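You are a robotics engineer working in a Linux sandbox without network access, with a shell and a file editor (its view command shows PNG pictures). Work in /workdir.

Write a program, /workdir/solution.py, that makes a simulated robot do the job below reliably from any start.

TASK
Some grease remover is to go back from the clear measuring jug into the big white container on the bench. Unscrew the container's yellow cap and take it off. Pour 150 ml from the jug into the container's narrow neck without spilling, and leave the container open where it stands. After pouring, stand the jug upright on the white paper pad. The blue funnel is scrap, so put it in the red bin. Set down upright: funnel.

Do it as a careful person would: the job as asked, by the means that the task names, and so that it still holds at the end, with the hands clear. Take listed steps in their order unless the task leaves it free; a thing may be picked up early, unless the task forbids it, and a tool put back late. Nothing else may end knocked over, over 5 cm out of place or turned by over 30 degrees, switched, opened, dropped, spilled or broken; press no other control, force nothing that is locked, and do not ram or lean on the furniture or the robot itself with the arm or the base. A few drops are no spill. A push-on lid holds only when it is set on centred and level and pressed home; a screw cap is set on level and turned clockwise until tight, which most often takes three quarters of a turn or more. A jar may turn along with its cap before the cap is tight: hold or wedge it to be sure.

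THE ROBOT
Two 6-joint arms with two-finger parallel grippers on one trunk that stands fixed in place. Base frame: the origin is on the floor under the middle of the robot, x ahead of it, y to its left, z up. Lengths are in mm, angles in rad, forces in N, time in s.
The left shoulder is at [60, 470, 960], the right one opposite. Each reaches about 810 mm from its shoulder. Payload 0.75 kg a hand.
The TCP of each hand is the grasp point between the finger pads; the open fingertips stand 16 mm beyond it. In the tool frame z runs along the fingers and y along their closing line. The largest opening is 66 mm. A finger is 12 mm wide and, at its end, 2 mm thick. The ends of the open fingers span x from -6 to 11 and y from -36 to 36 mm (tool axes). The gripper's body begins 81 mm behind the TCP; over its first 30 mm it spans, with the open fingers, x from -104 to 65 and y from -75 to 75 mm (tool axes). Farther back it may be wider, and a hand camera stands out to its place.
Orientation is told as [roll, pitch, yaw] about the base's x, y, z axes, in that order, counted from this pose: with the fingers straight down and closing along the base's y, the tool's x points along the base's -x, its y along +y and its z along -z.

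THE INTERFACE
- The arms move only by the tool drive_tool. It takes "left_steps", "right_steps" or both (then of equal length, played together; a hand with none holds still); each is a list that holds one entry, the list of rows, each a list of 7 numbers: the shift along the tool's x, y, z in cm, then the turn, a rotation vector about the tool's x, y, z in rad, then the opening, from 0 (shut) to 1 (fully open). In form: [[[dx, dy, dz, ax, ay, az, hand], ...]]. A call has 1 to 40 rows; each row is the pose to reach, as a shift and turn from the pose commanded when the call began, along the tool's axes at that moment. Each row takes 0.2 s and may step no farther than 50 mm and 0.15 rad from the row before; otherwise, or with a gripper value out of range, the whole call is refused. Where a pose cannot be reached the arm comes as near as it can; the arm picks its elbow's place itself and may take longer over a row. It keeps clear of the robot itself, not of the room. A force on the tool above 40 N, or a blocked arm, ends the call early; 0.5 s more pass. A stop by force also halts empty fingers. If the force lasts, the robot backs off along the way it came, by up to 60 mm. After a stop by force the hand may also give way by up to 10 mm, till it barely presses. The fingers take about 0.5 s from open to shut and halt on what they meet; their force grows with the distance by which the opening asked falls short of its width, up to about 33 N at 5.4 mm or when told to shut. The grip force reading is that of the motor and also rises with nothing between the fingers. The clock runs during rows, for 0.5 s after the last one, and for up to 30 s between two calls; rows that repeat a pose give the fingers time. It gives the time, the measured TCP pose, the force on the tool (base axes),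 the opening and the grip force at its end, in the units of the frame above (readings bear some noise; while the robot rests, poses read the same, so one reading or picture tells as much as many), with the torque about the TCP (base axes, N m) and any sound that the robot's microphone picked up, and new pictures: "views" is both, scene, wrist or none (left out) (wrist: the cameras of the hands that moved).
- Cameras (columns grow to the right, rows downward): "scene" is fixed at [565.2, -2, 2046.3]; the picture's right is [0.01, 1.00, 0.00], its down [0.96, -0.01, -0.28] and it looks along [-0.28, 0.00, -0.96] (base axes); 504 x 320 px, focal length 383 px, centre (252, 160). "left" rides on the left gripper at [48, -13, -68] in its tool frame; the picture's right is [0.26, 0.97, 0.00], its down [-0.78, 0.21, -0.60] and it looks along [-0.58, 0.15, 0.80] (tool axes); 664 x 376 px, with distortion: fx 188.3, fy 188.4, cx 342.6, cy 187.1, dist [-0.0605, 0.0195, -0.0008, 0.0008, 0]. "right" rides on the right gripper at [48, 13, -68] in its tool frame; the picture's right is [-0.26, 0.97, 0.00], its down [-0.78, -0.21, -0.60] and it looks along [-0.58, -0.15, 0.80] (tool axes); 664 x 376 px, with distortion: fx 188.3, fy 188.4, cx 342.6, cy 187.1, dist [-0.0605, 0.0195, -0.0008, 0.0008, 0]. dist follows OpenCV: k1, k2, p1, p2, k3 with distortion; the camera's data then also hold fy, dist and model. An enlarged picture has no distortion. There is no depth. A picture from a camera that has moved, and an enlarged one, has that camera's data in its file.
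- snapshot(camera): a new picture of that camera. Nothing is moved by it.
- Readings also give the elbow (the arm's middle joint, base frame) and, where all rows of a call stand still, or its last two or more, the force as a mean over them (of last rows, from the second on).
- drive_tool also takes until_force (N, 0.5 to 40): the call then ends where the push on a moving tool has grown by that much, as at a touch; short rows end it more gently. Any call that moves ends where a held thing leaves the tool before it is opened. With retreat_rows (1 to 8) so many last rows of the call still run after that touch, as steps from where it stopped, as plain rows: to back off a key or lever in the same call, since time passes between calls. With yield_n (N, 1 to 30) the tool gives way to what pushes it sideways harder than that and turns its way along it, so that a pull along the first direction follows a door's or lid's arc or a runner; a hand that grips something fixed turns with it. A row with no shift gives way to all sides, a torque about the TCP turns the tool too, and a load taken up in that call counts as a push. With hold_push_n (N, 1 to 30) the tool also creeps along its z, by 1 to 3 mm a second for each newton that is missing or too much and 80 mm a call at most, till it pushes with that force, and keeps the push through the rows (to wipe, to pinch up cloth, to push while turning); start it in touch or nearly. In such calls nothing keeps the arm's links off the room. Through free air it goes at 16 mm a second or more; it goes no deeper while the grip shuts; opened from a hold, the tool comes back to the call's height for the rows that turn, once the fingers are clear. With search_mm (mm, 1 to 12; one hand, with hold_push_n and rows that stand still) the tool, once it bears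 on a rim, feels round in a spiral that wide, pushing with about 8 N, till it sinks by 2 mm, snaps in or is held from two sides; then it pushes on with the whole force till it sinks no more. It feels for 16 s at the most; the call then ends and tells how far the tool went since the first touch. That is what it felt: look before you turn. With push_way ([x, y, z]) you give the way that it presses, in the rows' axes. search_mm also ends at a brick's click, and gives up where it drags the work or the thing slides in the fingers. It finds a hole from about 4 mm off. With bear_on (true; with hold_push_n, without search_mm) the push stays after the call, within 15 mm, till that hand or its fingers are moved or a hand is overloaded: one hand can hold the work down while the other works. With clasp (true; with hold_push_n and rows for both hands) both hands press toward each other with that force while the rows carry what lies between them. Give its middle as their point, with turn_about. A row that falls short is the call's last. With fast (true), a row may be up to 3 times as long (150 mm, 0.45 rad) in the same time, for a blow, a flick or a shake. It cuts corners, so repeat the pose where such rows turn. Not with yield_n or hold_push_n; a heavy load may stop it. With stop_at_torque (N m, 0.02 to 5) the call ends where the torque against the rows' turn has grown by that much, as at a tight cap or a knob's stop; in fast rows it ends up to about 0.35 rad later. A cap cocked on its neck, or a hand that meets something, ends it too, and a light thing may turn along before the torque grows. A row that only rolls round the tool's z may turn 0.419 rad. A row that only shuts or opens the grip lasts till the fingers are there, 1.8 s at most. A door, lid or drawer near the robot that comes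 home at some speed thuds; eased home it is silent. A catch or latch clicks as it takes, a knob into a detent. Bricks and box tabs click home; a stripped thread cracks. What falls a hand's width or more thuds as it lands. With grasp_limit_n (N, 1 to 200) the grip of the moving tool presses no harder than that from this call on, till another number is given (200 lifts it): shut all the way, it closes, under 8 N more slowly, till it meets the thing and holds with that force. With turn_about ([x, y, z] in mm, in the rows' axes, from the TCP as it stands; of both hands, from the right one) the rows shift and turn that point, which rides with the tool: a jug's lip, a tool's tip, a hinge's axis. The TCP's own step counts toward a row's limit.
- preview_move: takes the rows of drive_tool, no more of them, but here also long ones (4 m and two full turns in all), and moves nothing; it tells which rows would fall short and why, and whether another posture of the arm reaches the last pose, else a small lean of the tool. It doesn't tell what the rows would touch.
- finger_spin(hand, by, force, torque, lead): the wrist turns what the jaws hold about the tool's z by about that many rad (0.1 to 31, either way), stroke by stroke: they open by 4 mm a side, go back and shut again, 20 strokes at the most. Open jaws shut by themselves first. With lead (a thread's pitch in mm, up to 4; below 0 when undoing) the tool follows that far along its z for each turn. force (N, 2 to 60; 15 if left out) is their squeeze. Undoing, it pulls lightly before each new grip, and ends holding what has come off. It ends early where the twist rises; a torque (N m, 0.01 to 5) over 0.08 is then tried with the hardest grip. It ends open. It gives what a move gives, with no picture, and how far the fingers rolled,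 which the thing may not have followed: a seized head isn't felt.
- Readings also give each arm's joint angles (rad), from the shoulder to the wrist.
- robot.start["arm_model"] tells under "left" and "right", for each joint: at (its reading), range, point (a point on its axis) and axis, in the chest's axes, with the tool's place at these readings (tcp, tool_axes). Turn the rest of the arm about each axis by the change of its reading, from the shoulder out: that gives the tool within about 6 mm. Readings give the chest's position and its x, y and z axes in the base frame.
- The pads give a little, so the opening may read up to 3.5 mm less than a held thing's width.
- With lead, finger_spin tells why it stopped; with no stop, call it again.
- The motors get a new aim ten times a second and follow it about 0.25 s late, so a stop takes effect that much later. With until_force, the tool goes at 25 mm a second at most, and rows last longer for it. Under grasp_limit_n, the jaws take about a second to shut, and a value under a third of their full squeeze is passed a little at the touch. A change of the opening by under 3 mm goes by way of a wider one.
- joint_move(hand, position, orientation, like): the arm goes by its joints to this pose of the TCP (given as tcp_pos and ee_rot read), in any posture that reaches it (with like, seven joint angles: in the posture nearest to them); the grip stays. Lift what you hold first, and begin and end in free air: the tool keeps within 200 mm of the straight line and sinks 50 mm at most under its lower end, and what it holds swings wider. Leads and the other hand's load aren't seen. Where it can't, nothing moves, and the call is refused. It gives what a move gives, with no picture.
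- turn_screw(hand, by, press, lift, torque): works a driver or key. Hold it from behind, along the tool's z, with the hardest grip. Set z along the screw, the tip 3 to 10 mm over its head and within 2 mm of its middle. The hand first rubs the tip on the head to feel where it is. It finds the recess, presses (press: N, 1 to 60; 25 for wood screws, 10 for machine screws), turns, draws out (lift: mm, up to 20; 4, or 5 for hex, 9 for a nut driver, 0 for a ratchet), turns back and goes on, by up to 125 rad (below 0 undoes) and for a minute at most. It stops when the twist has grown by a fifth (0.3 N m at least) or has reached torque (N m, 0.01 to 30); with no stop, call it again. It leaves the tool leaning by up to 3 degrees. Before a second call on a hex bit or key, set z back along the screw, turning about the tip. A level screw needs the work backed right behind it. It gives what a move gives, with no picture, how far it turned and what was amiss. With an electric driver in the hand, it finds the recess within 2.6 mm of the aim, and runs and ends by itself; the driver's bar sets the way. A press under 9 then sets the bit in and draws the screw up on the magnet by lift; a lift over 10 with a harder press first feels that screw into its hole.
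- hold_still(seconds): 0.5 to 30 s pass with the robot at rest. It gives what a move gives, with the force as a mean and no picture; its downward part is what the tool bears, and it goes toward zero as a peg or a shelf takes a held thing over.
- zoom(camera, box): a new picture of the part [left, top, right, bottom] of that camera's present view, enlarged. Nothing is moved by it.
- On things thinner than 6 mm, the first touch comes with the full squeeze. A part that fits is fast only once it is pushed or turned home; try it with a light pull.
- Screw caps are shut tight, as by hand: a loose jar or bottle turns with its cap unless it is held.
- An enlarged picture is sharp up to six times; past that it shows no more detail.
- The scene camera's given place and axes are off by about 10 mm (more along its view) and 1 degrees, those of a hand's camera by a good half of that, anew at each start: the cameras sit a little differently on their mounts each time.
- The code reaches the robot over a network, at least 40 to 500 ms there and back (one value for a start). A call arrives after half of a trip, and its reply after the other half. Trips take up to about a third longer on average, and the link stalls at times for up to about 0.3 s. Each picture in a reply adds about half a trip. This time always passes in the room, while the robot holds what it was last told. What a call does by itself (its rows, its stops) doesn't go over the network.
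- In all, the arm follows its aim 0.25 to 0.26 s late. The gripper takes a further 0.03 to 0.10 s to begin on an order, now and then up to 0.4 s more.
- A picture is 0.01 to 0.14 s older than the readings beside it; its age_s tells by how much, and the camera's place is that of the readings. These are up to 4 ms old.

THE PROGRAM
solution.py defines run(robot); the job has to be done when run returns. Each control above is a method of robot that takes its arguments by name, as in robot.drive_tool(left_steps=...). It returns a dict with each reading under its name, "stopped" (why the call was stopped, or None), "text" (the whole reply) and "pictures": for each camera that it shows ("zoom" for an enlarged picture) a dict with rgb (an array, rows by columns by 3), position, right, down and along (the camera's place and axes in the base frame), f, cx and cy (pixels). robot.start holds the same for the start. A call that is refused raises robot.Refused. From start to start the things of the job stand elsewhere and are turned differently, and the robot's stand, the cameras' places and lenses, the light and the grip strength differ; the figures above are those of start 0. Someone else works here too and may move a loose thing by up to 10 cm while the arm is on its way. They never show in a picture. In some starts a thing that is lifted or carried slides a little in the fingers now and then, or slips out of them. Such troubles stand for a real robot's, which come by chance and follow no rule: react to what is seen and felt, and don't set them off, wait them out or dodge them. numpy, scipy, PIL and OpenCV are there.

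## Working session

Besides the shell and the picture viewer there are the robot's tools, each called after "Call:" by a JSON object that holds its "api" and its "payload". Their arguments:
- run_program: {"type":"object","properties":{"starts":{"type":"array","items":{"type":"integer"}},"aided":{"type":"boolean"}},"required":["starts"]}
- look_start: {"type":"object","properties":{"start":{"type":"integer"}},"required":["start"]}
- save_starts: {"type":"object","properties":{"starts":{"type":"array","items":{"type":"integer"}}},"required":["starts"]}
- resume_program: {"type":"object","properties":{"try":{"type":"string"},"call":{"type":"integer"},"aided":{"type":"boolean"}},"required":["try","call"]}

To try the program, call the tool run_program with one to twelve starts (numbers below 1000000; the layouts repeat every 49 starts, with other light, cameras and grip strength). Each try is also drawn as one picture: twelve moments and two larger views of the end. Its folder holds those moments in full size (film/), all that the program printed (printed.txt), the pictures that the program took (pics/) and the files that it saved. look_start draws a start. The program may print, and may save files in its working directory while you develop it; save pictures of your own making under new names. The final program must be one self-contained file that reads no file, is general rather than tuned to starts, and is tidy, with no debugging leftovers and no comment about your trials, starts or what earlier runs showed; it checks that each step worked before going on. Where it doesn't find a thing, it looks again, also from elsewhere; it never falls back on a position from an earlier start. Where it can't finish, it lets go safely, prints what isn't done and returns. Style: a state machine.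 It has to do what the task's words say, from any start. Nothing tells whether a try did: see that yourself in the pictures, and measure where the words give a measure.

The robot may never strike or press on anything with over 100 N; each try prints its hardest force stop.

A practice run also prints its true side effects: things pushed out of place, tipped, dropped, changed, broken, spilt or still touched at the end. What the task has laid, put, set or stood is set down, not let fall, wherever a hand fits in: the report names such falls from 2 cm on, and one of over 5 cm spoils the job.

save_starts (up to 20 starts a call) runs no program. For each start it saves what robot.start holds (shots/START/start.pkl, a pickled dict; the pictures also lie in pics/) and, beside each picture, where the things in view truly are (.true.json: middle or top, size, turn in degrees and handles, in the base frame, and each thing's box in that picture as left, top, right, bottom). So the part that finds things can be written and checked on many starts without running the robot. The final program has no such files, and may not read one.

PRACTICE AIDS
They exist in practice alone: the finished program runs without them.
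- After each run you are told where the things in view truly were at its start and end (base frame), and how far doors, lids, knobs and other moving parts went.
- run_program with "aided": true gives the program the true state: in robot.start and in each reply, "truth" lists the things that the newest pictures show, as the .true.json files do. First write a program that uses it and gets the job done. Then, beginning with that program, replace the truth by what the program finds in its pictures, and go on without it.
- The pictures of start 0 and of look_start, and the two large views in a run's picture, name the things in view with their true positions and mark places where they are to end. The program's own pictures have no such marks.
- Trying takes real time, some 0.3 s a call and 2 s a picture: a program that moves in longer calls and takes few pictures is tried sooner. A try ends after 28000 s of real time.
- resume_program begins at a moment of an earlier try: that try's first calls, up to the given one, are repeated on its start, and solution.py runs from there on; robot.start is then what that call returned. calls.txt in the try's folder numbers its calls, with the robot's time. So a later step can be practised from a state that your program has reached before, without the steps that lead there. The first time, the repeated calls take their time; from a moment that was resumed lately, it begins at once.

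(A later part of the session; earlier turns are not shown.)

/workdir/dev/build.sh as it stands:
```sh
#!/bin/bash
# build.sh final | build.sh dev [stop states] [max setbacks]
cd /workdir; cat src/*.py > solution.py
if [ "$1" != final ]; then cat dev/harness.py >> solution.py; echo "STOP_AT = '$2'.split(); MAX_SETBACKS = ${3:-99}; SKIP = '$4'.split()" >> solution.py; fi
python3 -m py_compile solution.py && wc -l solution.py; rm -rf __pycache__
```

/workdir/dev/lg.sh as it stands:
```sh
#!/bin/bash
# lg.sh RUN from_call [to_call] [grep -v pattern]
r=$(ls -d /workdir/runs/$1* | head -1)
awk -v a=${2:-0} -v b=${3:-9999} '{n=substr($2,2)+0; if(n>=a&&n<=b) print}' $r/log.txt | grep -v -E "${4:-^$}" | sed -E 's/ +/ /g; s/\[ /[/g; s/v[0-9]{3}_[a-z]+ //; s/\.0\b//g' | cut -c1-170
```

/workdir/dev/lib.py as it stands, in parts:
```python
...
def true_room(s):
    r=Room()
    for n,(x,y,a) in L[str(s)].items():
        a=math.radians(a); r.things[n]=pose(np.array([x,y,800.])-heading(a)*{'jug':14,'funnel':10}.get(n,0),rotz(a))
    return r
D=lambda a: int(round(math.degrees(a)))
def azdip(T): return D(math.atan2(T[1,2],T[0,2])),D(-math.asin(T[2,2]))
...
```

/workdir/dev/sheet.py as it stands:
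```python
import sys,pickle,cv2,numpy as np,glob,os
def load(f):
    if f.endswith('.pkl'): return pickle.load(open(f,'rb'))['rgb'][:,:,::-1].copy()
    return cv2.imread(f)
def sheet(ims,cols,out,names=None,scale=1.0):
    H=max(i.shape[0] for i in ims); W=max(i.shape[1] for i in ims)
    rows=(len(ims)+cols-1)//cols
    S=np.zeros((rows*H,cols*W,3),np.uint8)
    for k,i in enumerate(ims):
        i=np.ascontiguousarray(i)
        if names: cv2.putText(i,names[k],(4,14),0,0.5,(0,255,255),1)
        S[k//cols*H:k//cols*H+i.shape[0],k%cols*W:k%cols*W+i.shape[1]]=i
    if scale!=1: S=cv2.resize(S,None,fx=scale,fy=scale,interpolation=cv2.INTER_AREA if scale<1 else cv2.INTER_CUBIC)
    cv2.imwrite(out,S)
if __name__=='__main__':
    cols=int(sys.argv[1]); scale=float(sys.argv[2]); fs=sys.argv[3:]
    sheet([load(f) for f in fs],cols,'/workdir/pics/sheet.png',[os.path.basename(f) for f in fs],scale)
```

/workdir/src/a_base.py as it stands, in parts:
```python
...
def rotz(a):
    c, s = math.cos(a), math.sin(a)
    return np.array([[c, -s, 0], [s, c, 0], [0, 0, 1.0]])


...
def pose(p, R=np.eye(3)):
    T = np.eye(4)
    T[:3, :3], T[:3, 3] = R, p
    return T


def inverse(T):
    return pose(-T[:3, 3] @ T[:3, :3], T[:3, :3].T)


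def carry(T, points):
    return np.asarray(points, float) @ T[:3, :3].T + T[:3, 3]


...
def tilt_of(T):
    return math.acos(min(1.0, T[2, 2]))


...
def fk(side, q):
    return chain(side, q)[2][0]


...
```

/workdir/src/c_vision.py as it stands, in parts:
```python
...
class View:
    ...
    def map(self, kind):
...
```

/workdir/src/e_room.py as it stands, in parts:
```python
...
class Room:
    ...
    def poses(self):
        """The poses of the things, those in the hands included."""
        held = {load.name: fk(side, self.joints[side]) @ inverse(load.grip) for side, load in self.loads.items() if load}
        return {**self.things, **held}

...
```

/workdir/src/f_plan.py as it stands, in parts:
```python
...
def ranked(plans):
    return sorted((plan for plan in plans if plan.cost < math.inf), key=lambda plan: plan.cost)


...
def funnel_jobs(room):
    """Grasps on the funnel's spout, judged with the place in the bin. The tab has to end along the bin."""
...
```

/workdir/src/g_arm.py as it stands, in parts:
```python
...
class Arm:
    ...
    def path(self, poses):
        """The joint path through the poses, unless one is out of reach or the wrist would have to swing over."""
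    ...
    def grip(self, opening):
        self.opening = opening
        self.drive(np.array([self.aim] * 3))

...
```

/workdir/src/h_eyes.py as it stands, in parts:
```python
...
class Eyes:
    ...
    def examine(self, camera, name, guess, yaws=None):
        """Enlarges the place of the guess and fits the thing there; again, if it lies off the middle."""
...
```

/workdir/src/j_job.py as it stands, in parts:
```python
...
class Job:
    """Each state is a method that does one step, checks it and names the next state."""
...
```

```bash
cd /workdir; grep -n STATE runs/036_start19/log.txt | cut -c1-80; echo; dev/lg.sh 036_start19 205 260 | head -90
```

```text
1:   0.0 #0 STATE survey cpu 4 real 0
10:   9.8 #11 STATE choose cpu 13 real 43
11:   9.8 #11 STATE hold_container cpu 13 real 43
21:  37.3 #19 STATE unscrew_cap cpu 17 real 74
58: 125.2 #54 STATE release_container cpu 20 real 254
62: 134.9 #57 STATE lay_cap cpu 20 real 269
80: 159.0 #74 STATE survey cpu 20 real 310
90: 169.8 #85 STATE choose cpu 28 real 354
91: 169.8 #85 STATE take_jug cpu 28 real 354
102: 206.9 #96 STATE choose cpu 34 real 404
103: 206.9 #96 STATE pour cpu 34 real 404
177: 307.5 #168 STATE choose cpu 65 real 1497
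178: 307.5 #168 STATE stand_jug cpu 65 real 1497
205: 337.2 #193 STATE survey cpu 69 real 1544
214: 343.0 #202 STATE choose cpu 79 real 1591
215: 343.0 #202 STATE take_funnel cpu 79 real 1591
226: 379.8 #211 STATE choose cpu 92 real 1659
227: 379.8 #211 STATE bin_funnel cpu 92 real 1659
240: 395.3 #220 STATE survey cpu 96 real 1703
250: 408.2 #229 STATE choose cpu 104 real 1745
251: 408.2 #229 STATE bin_funnel cpu 104 real 1745
270: 445.6 #245 STATE survey cpu 109 real 1800
280: 466.0 #256 STATE choose cpu 117 real 1858
281: 466.0 #256 STATE bin_funnel cpu 117 real 1858
294: 492.9 #265 STATE survey cpu 121 real 1893
304: 505.0 #274 STATE choose cpu 128 real 1927
305: 505.0 #274 STATE bin_funnel cpu 128 real 1927
311: 519.4 #276 STATE survey cpu 130 real 1940
321: 529.4 #285 STATE choose cpu 138 real 1997
322: 529.4 #285 STATE bin_funnel cpu 138 real 1997
331: 556.5 #291 STATE survey cpu 141 real 2036
341: 574.2 #301 STATE choose cpu 149 real 2087
342: 574.2 #301 STATE put_back cpu 149 real 2087
353: 597.8 #310 STATE survey cpu 149 real 2110
364: 603.4 #321 STATE choose cpu 158 real 2146
365: 603.4 #321 STATE end cpu 158 real 2146

 372.3 #205 mv left [359. 361. 960.] err [-0.7 -0.8 -0.7] 0.2deg w 39.1 F [-10.5, 0.1, -1.9] bend 2.07
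 373.4 #206 mv left [367. 344. 937.] err [2.1 0.1 0.5] 0.4deg w 39.1 F [1.2, 0.9, 5.8] bend 2.09
 373.4 #207 refine left funnel 0.88 d [3.4 -1.92 2.86] (373 321 796 y-42 t2.8) funnel=[393, 319, 862] y-36 t0
 375.1 #208 mv left [368. 342. 937.] err [-0.6 -0.1 -2.3] 0.2deg w 39.1 F [2.2, 2.2, 5.3] bend 2.10
 376.4 #209 mv left [375. 318. 905.] err [-1.2 1. 0.8] 0.4deg w 39.1 F [1.6, 1.4, 5.3] bend 2.11
 377.9 #210 grip left [375. 317. 904.] err [-1.1 0.4 0.4] 0.3deg w 15.4 F [-2.5, 3.2, 6.9] bend 2.11
 379.8 #211 mv left [375. 316. 943.] err [-1.6 -0.3 -0.6] 0.4deg w 15.4 F [1.7, 0, -9.5] bend 2.04
 379.8 #211 STATE choose cpu 92 real 1659
 379.8 #211 STATE bin_funnel cpu 92 real 1659
 379.8 #211 plan put the funnel in the bin left 3.4
 379.8 #211 plan see into the bin right 0.6
 385.2 #212 mv right [485. -254. 1091.] err [-1.9 2.4 -5.1] 0.8deg w 66 F [-17, -3.6, -5.6] bend 1.27
 385.2 #213 refine right bin's front 0.82 d [8.88 1.21 36.53] (512 49 837 y-5 t5) bin=[505, 42, 804] y0 tNone bin=[505, 42, 862] y0 t0
 391.8 #214 mv left [501. 100. 1074.] err [0.7 1. -2.7] 0.3deg w 15.4 F [-13.1, 8.2, -2.9] bend 1.18
 391.8 #215 refine right bin's front 0.80 d [-0.82 0.88 1.1 ] (511 50 838 y-5 t5) bin=[505, 42, 804] y0 tNone bin=[505, 42, 862] y0 t0
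 391.8 #216 refine right funnel's cone 0.42 d [28.19 17.24 -2.16] (551 75 1008 y-54 t12.8) funnel=[518, 81, 1050] y-42 t24
 394.4 #217 mv left [477. 79. 1069.] err [3.1 0.3 -9.6] 1.2deg w 15.4 F [16.6, -9.2, 1] bend 1.24
 395.3 #218 mv left [472. 78. 1079.] err [-1.9 -0.7 -0.3] 0.5deg w 15.4 F [16.9, -8.7, 0.8] bend 1.24
 395.3 #219 refine right bin's front 0.80 d [-1.2 0.61 0.19] (511 49 837 y-4 t5) bin=[505, 42, 804] y0 tNone bin=[505, 42, 862] y0 t0
 395.3 #220 refine right funnel's cone 0.17 d [-3.75 -3.12 0.12] (517 52 1012 y-54 t15) funnel=[489, 60, 1054] y-43 t24
 395.3 #220 SETBACK the funnel does not show in the hand
 395.3 #220 STATE survey cpu 96 real 1703
 401.5 #221 mv right [244. -627. 1156.] err [-3.6 0.9 1.3] 0.5deg w 66 F [7.5, -5.8, 8.7] bend 1.51
 401.5 #221 plan hold the load aside left 1.4
 408.2 #222 mv left [478. 566. 1126.] err [-2.5 1.7 6.1] 0.5deg w 15.4 F [1.8, 0.9, -7.4] bend 1.49
 408.2 #224 examine scene container (306 41 800 y-2 t0) -> 0.49 (306 42 800 y-2 t0) container=[306, 42, 941] y-2 t0
 408.2 #225 examine scene open container (306 41 800 y-2 t0) -> 0.75 (306 41 800 y-2 t0) container=[306, 42, 941] y-2 t0
 408.2 #226 examine scene jug (531 -150 800 y-74 t0) -> 0.75 (531 -150 800 y-74 t0) jug=[532, -162, 881] y-73 t0
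 408.2 #227 examine scene pad (526 -158 800 y12 t0) -> 0.92 (526 -158 800 y12 t0) pad=[526, -158, 804] y-168 t0
 408.2 #228 examine scene bin (506 42 800 y-0 t0) -> 0.76 (506 42 800 y-0 t0) bin=[505, 42, 804] y0 tNone
 408.2 #229 examine scene cap (517 250 800 y34 t0) -> 1.00 (517 250 800 y33 t0) 
 408.2 #229 STATE choose cpu 104 real 1745
 408.2 #229 STATE bin_funnel cpu 104 real 1745
 408.2 #229 plan put the funnel in the bin left 10.7
 408.2 #229 plan see into the bin right 0.8
 427.4 #231 mv right [518. -251. 1090.] err [-1.1 3.6 -5.8] 1.0deg w 66 F [-19.9, -1.9, -7.5] bend 1.01
 427.4 #232 refine right bin's front 0.81 d [16.8 2.64 38.59] (521 50 839 y-5 t4.5) bin=[505, 42, 804] y0 tNone
 436.2 #233 mv left [479. 102. 1073.] err [-2.4 -3.5 -6.1] 0.8deg w 15.4 F [-16.8, 7.3, -5.2] bend 0.96
 436.2 #234 refine right bin's front 0.80 d [-1.39 -1.02 -1.99] (519 49 837 y-5 t4.3) bin=[505, 42, 804] y0 tNone bin=[505, 42, 862] y0 t0
 436.2 #235 refine right funnel's cone 0.56 d [-25.55 -34.24 14.18] (501 37 1023 y-73 t17.3) funnel=[485, 77, 1049] y-64 t24
 439.2 #236 mv left [507. 142. 1064.] err [2.2 1.4 0.8] 0.5deg w 15.4 F [-18, 4.9, -3.7] bend 0.94
 439.2 #237 refine right bin's front 0.80 d [-1.36 -1.06 -1.31] (519 49 837 y-5 t4.4) bin=[505, 42, 804] y0 tNone bin=[505, 42, 862] y0 t0
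 439.2 #238 refine right funnel's cone 0.54 d [-2.68 -13.7 -1.22] (531 61 1015 y-73 t14.9) funnel=[513, 117, 1039] y-63 t25
 441.4 #239 mv left [505. 150. 1038.] err [0.1 0.8 -1.6] 0.2deg w 15.4 F [1.3, 0.1, 4.7] bend 0.99
 441.4 #240 refine right bin's front 0.79 d [-2.26 -1.08 -1.31] (518 49 837 y-5 t4.4) bin=[505, 42, 804] y0 tNone bin=[505, 42, 862] y0 t0
 441.4 #241 refine right funnel's cone 0.60 d [1.3 25.15 1.55] (531 102 987 y-73 t13) funnel=[513, 128, 1009] y-64 t20
 443.8 #242 mv left [503. 114. 1021.] err [-2.3 -4.5 6.9] 0.4deg w 15.4 F [-14.9, 7.1, 1] bend 0.94
 444.7 #243 mv left [506. 117. 1019.] err [0.5 -1.6 5.4] 0.7deg w 15.4 F [-0.6, -3.1, 8.5] bend 0.94
 445.6 #244 mv left [506. 121. 1015.] err [0.5 1.1 -0.1] 0.4deg w 15.6 F [4.2, -4.4, 9] bend 0.94
 445.6 #245 refine right bin's front 0.54 d [-1.28 4.42 18.88] (519 53 858 y-4 t4.1) bin=[505, 43, 816] y0 tNone bin=[505, 49, 874] y0 t6
 445.6 #245 SETBACK the bin is not where it was
 445.6 #245 STATE survey cpu 109 real 1800
 455.9 #247 mv right [246. -625. 1156.] err [-1.6 3.8 1.1] 0.8deg w 66 F [8.1, -6, 9.2] bend 1.51
 455.9 #247 plan hold the load aside left 1.5
 466 #249 mv left [317. 566. 1118.] err [-2.8 2. -2.4] 0.7deg w 15.6 F [3.9, 8, 6.9] bend 1.88
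 466 #251 examine scene container (306 41 800 y-2 t0) -> 0.49 (306 42 800 y-2 t0) container=[306, 42, 941] y-2 t0
 466 #252 examine scene open container (306 41 800 y-2 t0) -> 0.74 (306 42 800 y-2 t0) container=[306, 42, 941] y-2 t0
 466 #253 examine scene jug (531 -150 800 y-74 t0) -> 0.75 (531 -150 800 y-74 t0) jug=[532, -162, 881] y-73 t0
 466 #254 examine scene pad (526 -158 800 y12 t0) -> 0.92 (526 -158 800 y12 t0) pad=[526, -158, 804] y-168 t0
 466 #255 examine scene bin (506 42 800 y-0 t0) -> 0.76 (506 64 800 y1 t0) bin=[505, 64, 804] y1 tNone
 466 #256 examine scene cap (517 250 800 y33 t0) -> 1.00 (517 250 800 y33 t0) 
 466 #256 STATE choose cpu 117 real 1858
 466 #256 STATE bin_funnel cpu 117 real 1858
 466 #256 plan put the funnel in the bin left 5.5
 466 #256 plan see into the bin right 1.5
 480.4 #257 mv right [518. -241. 1092.] err [2.7 1.3 -3.7] 0.5deg w 66 F [-12.6, -2.7, -3.2] bend 1.27
 480.4 #258 refine right bin's front 0.84 d [5.28 4.49 41.33] (506 75 842 y-1 t6.6) bin=[505, 64, 804] y1 tNone bin=[505, 64, 862] y1 t0
 489.5 #259 mv left [497. 111. 1060.] err [-0.4 -3.1 -5.3] 0.8deg w 15.6 F [-13.4, 5.9, -1.5] bend 1.09
 489.5 #260 refine right bin's front 0.80 d [1.2 0.32 1.37] (508 75 843 y-1 t6.3) bin=[505, 64, 804] y1 tNone bin=[505, 64, 862] y1 t0
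```

```bash
cd /workdir; ls runs/036_start19 | grep -v pk | head -150 | tr '\n' ' '; ls runs/036_start19/film; cat dev/tref.py
```

```text
calls.txt film film.png log.txt pics printed.txt solution.py v006_container.jpg v007_opencontainer.jpg v008_jug.jpg v009_pad.jpg v010_funnel.jpg v011_bin.jpg v013_rcontainersend.jpg v016_rcontainersend.jpg v021_rcap.jpg v024_rcap.jpg v026_rcap.jpg v032_rcap.jpg v038_rcap.jpg v043_rcap.jpg v050_rcap.jpg v079_container.jpg v080_opencontainer.jpg v081_jug.jpg v082_pad.jpg v083_funnel.jpg v084_bin.jpg v085_cap.jpg v088_gauge.jpg v090_gauge.jpg v092_gauge.jpg v098_top.jpg v100_top.jpg v101_neck.jpg v103_neck.jpg v104_jug.jpg v106_jug.jpg v108_jug.jpg v110_jug.jpg v112_jug.jpg v114_jug.jpg v116_jug.jpg v118_jug.jpg v119_neck.jpg v120_jug.jpg v122_jug.jpg v124_jug.jpg v126_jug.jpg v128_jug.jpg v130_jug.jpg v132_jug.jpg v134_jug.jpg v136_jug.jpg v138_jug.jpg v140_jug.jpg v142_jug.jpg v144_jug.jpg v146_jug.jpg v148_jug.jpg v150_jug.jpg v152_jug.jpg v154_jug.jpg v156_jug.jpg v158_jug.jpg v163_jug.jpg v165_jug.jpg v167_jug.jpg v171_pad.jpg v172_jug.jpg v190_pad.jpg v191_jug.jpg v196_container.jpg v197_opencontainer.jpg v198_jug.jpg v199_pad.jpg v200_funnel.jpg v201_bin.jpg v202_cap.jpg v204_rfunnel.jpg v207_rfunnel.jpg v213_rbinsfront.jpg v215_rbinsfront.jpg v216_rfunnelscone.jpg v219_rbinsfront.jpg v220_rfunnelscone.jpg v224_container.jpg v225_opencontainer.jpg v226_jug.jpg v227_pad.jpg v228_bin.jpg v229_cap.jpg v232_rbinsfront.jpg v234_rbinsfront.jpg v235_rfunnelscone.jpg v237_rbinsfront.jpg v238_rfunnelscone.jpg v240_rbinsfront.jpg v241_rfunnelscone.jpg v245_rbinsfront.jpg v251_container.jpg v252_opencontainer.jpg v253_jug.jpg v254_pad.jpg v255_bin.jpg v256_cap.jpg v258_rbinsfront.jpg v260_rbinsfront.jpg v261_rfunnelscone.jpg v264_rbinsfront.jpg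 v265_rfunnelscone.jpg v269_container.jpg v270_opencontainer.jpg v271_jug.jpg v272_pad.jpg v273_bin.jpg v274_cap.jpg v276_rbinsfront.jpg v280_container.jpg v281_opencontainer.jpg v282_jug.jpg v283_pad.jpg v284_bin.jpg v285_cap.jpg v288_rbinsfront.jpg v290_rbinsfront.jpg v291_rfunnelscone.jpg v296_container.jpg v297_opencontainer.jpg v298_jug.jpg v299_pad.jpg v300_bin.jpg v301_cap.jpg v314_container.jpg v315_opencontainer.jpg v316_jug.jpg v317_pad.jpg v318_funnel.jpg v319_funnel.jpg v320_bin.jpg v321_cap.jpg 00_0s.png
01_28s.png
02_72s.png
03_99s.png
04_135s.png
05_170s.png
06_228s.png
07_286s.png
08_343s.png
09_436s.png
10_565s.png
11_614s.png
exec(open('/workdir/dev/lib.py').read())
from multiprocessing import Pool
import re
def firsts(tag,states):
    out=[]
    for f in sorted(glob.glob('/workdir/runs/03[0-9]_*/log.txt')+glob.glob('/workdir/runs/04[0-9]_*/log.txt')):
        new=False; seen=0
        for l in open(f):
            m=re.search(r'STATE (\w+)',l)
            if m: new=m[1] in states
            m=re.search(r'(v\d+_%s)\b'%tag,l)
            if m and new and seen<2: out.append(f[len('/workdir/runs/'):-7]+m[1]+'.pk'); new=False; seen+=1
    return out
def truepose(d,name,back=0):
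    for t in d['truth'] or []:
        if t['name'].endswith(name): a=math.radians(t['yaw']); return pose(np.array([*t['centre'][:2],800.])-back*heading(a),rotz(a))
```

```bash
cd /workdir; python3 dev/sheet.py 3 0.7 runs/036_start19/v216_rfunnelscone.jpg runs/036_start19/v235_rfunnelscone.jpg runs/036_start19/v238_rfunnelscone.jpg runs/036_start19/v241_rfunnelscone.jpg runs/036_start19/v215_rbinsfront.jpg runs/036_start19/v240_rbinsfront.jpg; cat dev/lib.py; python3 - <<E
from PIL import Image
print(Image.open('/workdir/pics/sheet.png').size)
E
```

```text
import glob,sys,os,json,pickle,time
for _f in sorted(glob.glob('/workdir/src/*.py')): exec(compile(open(_f).read(),_f,'exec'))
sys.path.insert(0,'/workdir/dev')
from sheet import sheet
np.set_printoptions(suppress=True,linewidth=200)
L=json.load(open('/workdir/dev/layouts.json'))
def P(f): return pickle.load(open(f if f.startswith('/') else '/workdir/runs/'+f,'rb'))
def true_room(s):
    r=Room()
    for n,(x,y,a) in L[str(s)].items():
        a=math.radians(a); r.things[n]=pose(np.array([x,y,800.])-heading(a)*{'jug':14,'funnel':10}.get(n,0),rotz(a))
    return r
D=lambda a: int(round(math.degrees(a)))
def azdip(T): return D(math.atan2(T[1,2],T[0,2])),D(-math.asin(T[2,2]))
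def PK(pat):
    f=sorted(glob.glob('/workdir/runs/'+pat))[0]; d=pickle.load(open(f,'rb')); d['picture']['rgb']=cv2.imdecode(d['picture']['rgb'],1); d['file']=f
    return View(d['picture'],d['T'],d['gains']),d
def overlay(v,d,model,x,covers=()):
    points,curves,_=model; im=d['picture']['rgb'][:,:,::-1].copy(); uv=v.project(points(x))
    for (n,k,sg,*cov),col in zip(curves(uv,2),[(0,255,0),(0,255,255),(255,0,255),(255,255,0),(0,0,255),(255,128,0),(255,255,255),(0,128,255)]*2):
        if not len(sg): continue
        seg,t,_=probes(uv,sg,6); c=uv[seg[:,0]]*(1-t)+uv[seg[:,1]]*t
        for o in list(cov)+list(covers): c=c[~within(c,o)]
        for p in c:
            if np.abs(p).max()<3000: cv2.circle(im,tuple(((p-.5)*16).astype(int)),14,col,-1,cv2.LINE_AA,4)
    return cv2.rotate(im,cv2.ROTATE_180) if v.R[2,1]>.2 and d['camera']!='scene' else im
def state(pat):
    f=sorted(glob.glob('/workdir/runs/'+pat))[0]
    class U(pickle.Unpickler):
        def persistent_load(s,i): return None if i=='robot' else globals()[i]
    h=open(f,'rb'); pickle.load(h); return U(h).load()[2]
def picture(pat):
    f=sorted(glob.glob('/workdir/runs/'+pat+'.json'))[-1]; d=json.load(open(f)); d['rgb']=cv2.imread(f[:-4]+'png')[:,:,::-1].copy(); return d
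def _dd(T): return "(%.0f %.0f %.0f y%.0f t%.1f)" % (*T[:3, 3], math.degrees(yaw_of(T)), math.degrees(tilt_of(T)))
(1394, 528)
```

View /workdir/pics/sheet.png

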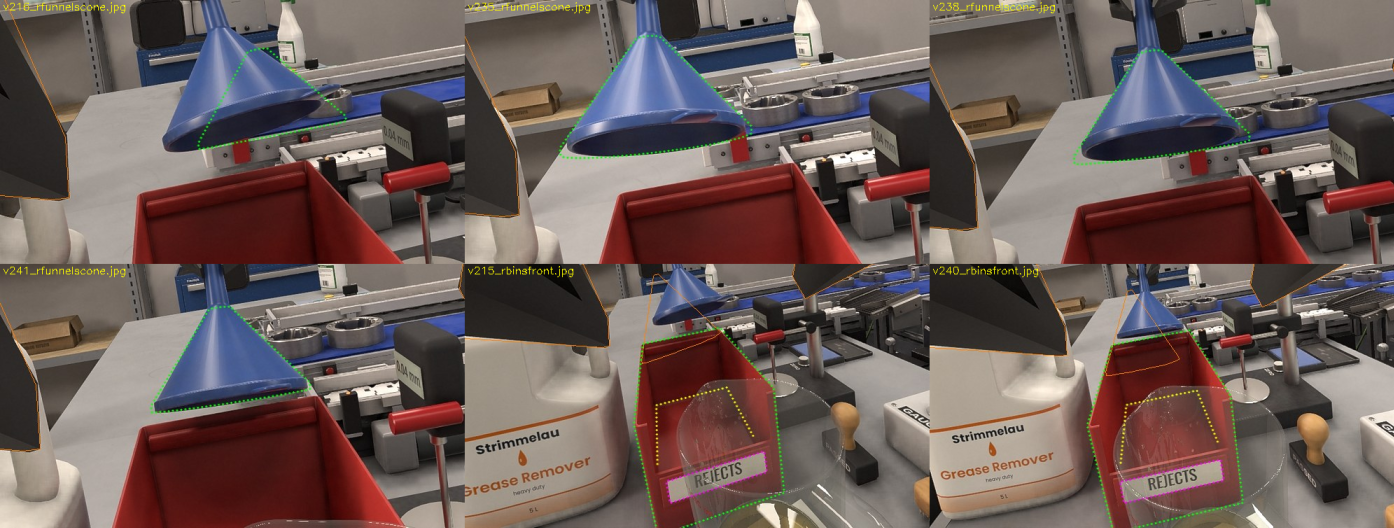

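```bash
cd /workdir; ls runs/036_start19/pics | head -20; ls runs/036_start19/pics | wc -l; sed -n 212,246p runs/036_start19/calls.txt | cut -c1-100; python3 dev/sheet.py 2 1 runs/036_start19/film/09_436s.png runs/036_start19/film/10_565s.png
```

```text
000_left.json
000_left.png
000_right.json
000_right.png
000_scene.json
000_scene.png
006_scene.json
006_scene.png
007_zoom.json
007_zoom.png
008_zoom.json
008_zoom.png
009_zoom.json
009_zoom.png
010_zoom.json
010_zoom.png
012_zoom.json
012_zoom.png
013_zoom.json
013_zoom.png
292
212 385.2 s drive_tool
213 385.4 s zoom
214 391.8 s drive_tool
215 392.0 s zoom
216 392.5 s zoom
217 394.4 s drive_tool
218 395.3 s drive_tool
219 395.5 s zoom
220 396.1 s zoom
221 401.5 s drive_tool
222 408.2 s drive_tool
223 408.4 s snapshot
224 408.6 s zoom
225 410.5 s zoom
226 412.2 s zoom
227 415.4 s zoom
228 416.0 s zoom
229 417.1 s zoom
230 424.5 s drive_tool
231 427.4 s drive_tool
232 427.6 s zoom
233 436.2 s drive_tool
234 436.4 s zoom
235 437.0 s zoom
236 439.2 s drive_tool
237 439.4 s zoom
238 440.0 s zoom
239 441.4 s drive_tool
240 441.6 s zoom
241 442.2 s zoom
242 443.8 s drive_tool
243 444.7 s drive_tool
244 445.6 s drive_tool
245 445.8 s zoom
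246 452.9 s drive_tool
```

View /workdir/pics/sheet.png

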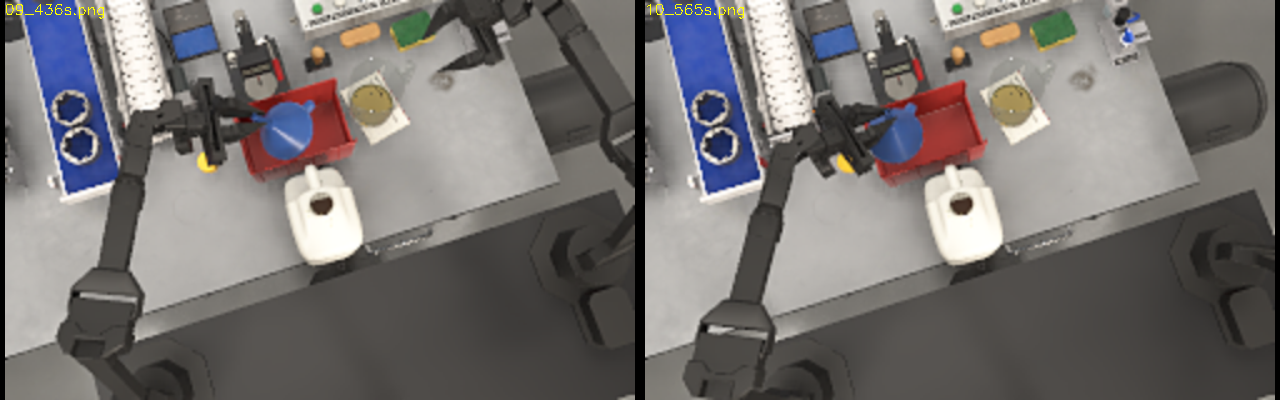

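```bash
cd /workdir; cat > /tmp/dips.py <<'E'
exec(open('/workdir/dev/tref.py').read())
def go(s):
    r=true_room(s); r.things['jug']=pose(r.things['pad'][:3,3],rotz(-1.2))
    p=ranked(funnel_jobs(r))[0]; pl=p.extra; B=r.things['bin']
    return s,'cost %.1f'%p.cost,'dip',azdip(p.grip)[1],'up' if p.grip[2,0]>0 else 'under','h',p.grip[2,3],'lean',D(tilt_of(pl.extra[0])),'y',round(carry(inverse(B),pl.extra[-1][:3,3])[1]),'az',azdip(fk('left',pl.path[-1])),'bin',B[:2,3].round()
for r in Pool(2).map(go,range(39)): print(*r)
E
time python3 /tmp/dips.py
```

```text
0 cost 4.2 dip 50 up h 108.0 lean 20 y 20 az (-70, 50) bin [555.  90.]
1 cost 5.0 dip 50 up h 108.0 lean 20 y 20 az (-90, 50) bin [447.  10.]
2 cost 5.5 dip 50 up h 108.0 lean 20 y 20 az (-90, 50) bin [464.  10.]
3 cost 21.6 dip 35 up h 117.0 lean 20 y 36 az (-80, 35) bin [535. -40.]
4 cost 5.3 dip 50 up h 108.0 lean 20 y 20 az (-100, 50) bin [439.  60.]
5 cost 16.7 dip 35 up h 117.0 lean 20 y 36 az (-80, 35) bin [553.  10.]
6 cost 5.0 dip 50 up h 108.0 lean 20 y 20 az (-70, 50) bin [467. -40.]
7 cost 5.4 dip 50 up h 108.0 lean 20 y 20 az (-90, 50) bin [463.  10.]
8 cost 4.9 dip 50 up h 108.0 lean 20 y 20 az (-90, 50) bin [454.  10.]
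9 cost 5.3 dip 50 up h 108.0 lean 20 y 20 az (-90, 50) bin [440.  10.]
10 cost 11.3 dip 42 up h 117.0 lean 20 y 36 az (-80, 42) bin [505. -16.]
11 cost 7.3 dip 50 up h 108.0 lean 20 y 36 az (-60, 50) bin [555.  40.]
12 cost 15.6 dip 35 up h 117.0 lean 20 y 36 az (-80, 35) bin [515. -40.]
13 cost 3.8 dip 50 up h 108.0 lean 20 y 20 az (-80, 50) bin [475.  10.]
14 cost 5.5 dip 50 up h 108.0 lean 20 y 20 az (-90, 50) bin [451.  10.]
15 cost 13.2 dip 35 up h 117.0 lean 20 y 36 az (-70, 35) bin [562.  10.]
16 cost 6.3 dip 50 up h 108.0 lean 20 y 20 az (-70, 50) bin [505. -11.]
17 cost 8.9 dip 42 up h 108.0 lean 20 y 36 az (-90, 42) bin [509.  10.]
18 cost 4.1 dip 50 up h 108.0 lean 20 y 20 az (-80, 50) bin [505.  39.]
19 cost 3.6 dip 50 up h 108.0 lean 20 y 20 az (-80, 50) bin [505.  42.]
20 cost 5.0 dip 50 up h 108.0 lean 20 y 20 az (-90, 50) bin [446.  10.]
21 cost 3.5 dip 50 up h 108.0 lean 20 y 20 az (-80, 50) bin [505.  42.]
22 cost 6.2 dip 50 up h 108.0 lean 20 y 36 az (-90, 50) bin [484.  10.]
23 cost 5.2 dip 50 up h 108.0 lean 20 y 20 az (-90, 50) bin [466.  60.]
24 cost 3.6 dip 50 up h 108.0 lean 20 y 20 az (-80, 50) bin [471.  10.]
25 cost 3.6 dip 50 up h 108.0 lean 20 y 20 az (-80, 50) bin [518.  60.]
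26 cost 21.9 dip 35 up h 117.0 lean 20 y 36 az (-70, 35) bin [605.  34.]
27 cost 5.9 dip 50 up h 108.0 lean 20 y 36 az (-90, 50) bin [439. -40.]
28 cost 7.8 dip 42 up h 108.0 lean 20 y 20 az (-80, 42) bin [505. -19.]
29 cost 3.5 dip 50 up h 108.0 lean 20 y 20 az (-90, 50) bin [465.  60.]
30 cost 7.2 dip 50 up h 108.0 lean 20 y 36 az (-60, 50) bin [555.  42.]
31 cost 5.8 dip 50 up h 108.0 lean 20 y 20 az (-90, 50) bin [461.  10.]
32 cost 9.5 dip 42 up h 117.0 lean 20 y 20 az (-70, 42) bin [505. -27.]
33 cost 5.3 dip 50 up h 108.0 lean 20 y 20 az (-90, 50) bin [447.  10.]
34 cost 26.7 dip 35 up h 117.0 lean 20 y 36 az (-80, 35) bin [576.  10.]
35 cost 13.3 dip 42 up h 117.0 lean 20 y 36 az (-80, 42) bin [500. -40.]
36 cost 5.0 dip 50 up h 108.0 lean 20 y 20 az (-90, 50) bin [459.  10.]
37 cost 21.2 dip 35 up h 117.0 lean 20 y 36 az (-80, 35) bin [555.  -8.]
38 cost 14.8 dip 35 up h 117.0 lean 20 y 36 az (-80, 35) bin [510. -40.]
real	2m24.463s
user	4m26.331s
sys	0m15.131s
```

```bash
cd /workdir; cat >> dev/harness.py <<'E'
_sf = Job.see_funnel_over_bin
def _sf2(s, *a):
    s.eyes.examine("scene", "funnel", s.room.poses()["funnel"], yaws=(0,)); return _sf(s, *a)
Job.see_funnel_over_bin = _sf2
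E
python3 - <<'E'
exec(open('/workdir/dev/ed.py').read())
E
cat dev/ed.py; dev/build.sh dev "" 1 "open pour stand"
```

```text
import glob
def sub(old,new,n=1):
    hits=[f for f in sorted(glob.glob('/workdir/src/*.py'))+['/workdir/dev/harness.py'] if old in open(f).read()]
    assert len(hits)==1 and (n==0 or open(hits[0]).read().count(old)==n), (hits,old)
    s=open(hits[0]).read(); open(hits[0],'w').write(s.replace(old,new))
def between(start,end,new):
    hits=[f for f in sorted(glob.glob('/workdir/src/*.py')) if start in open(f).read()]
    assert len(hits)==1,(hits,start)
    s=open(hits[0]).read(); i=s.index(start); j=s.index(end,i+len(start)) if end else len(s); open(hits[0],'w').write(s[:i]+new+s[j:])
2079 solution.py
```

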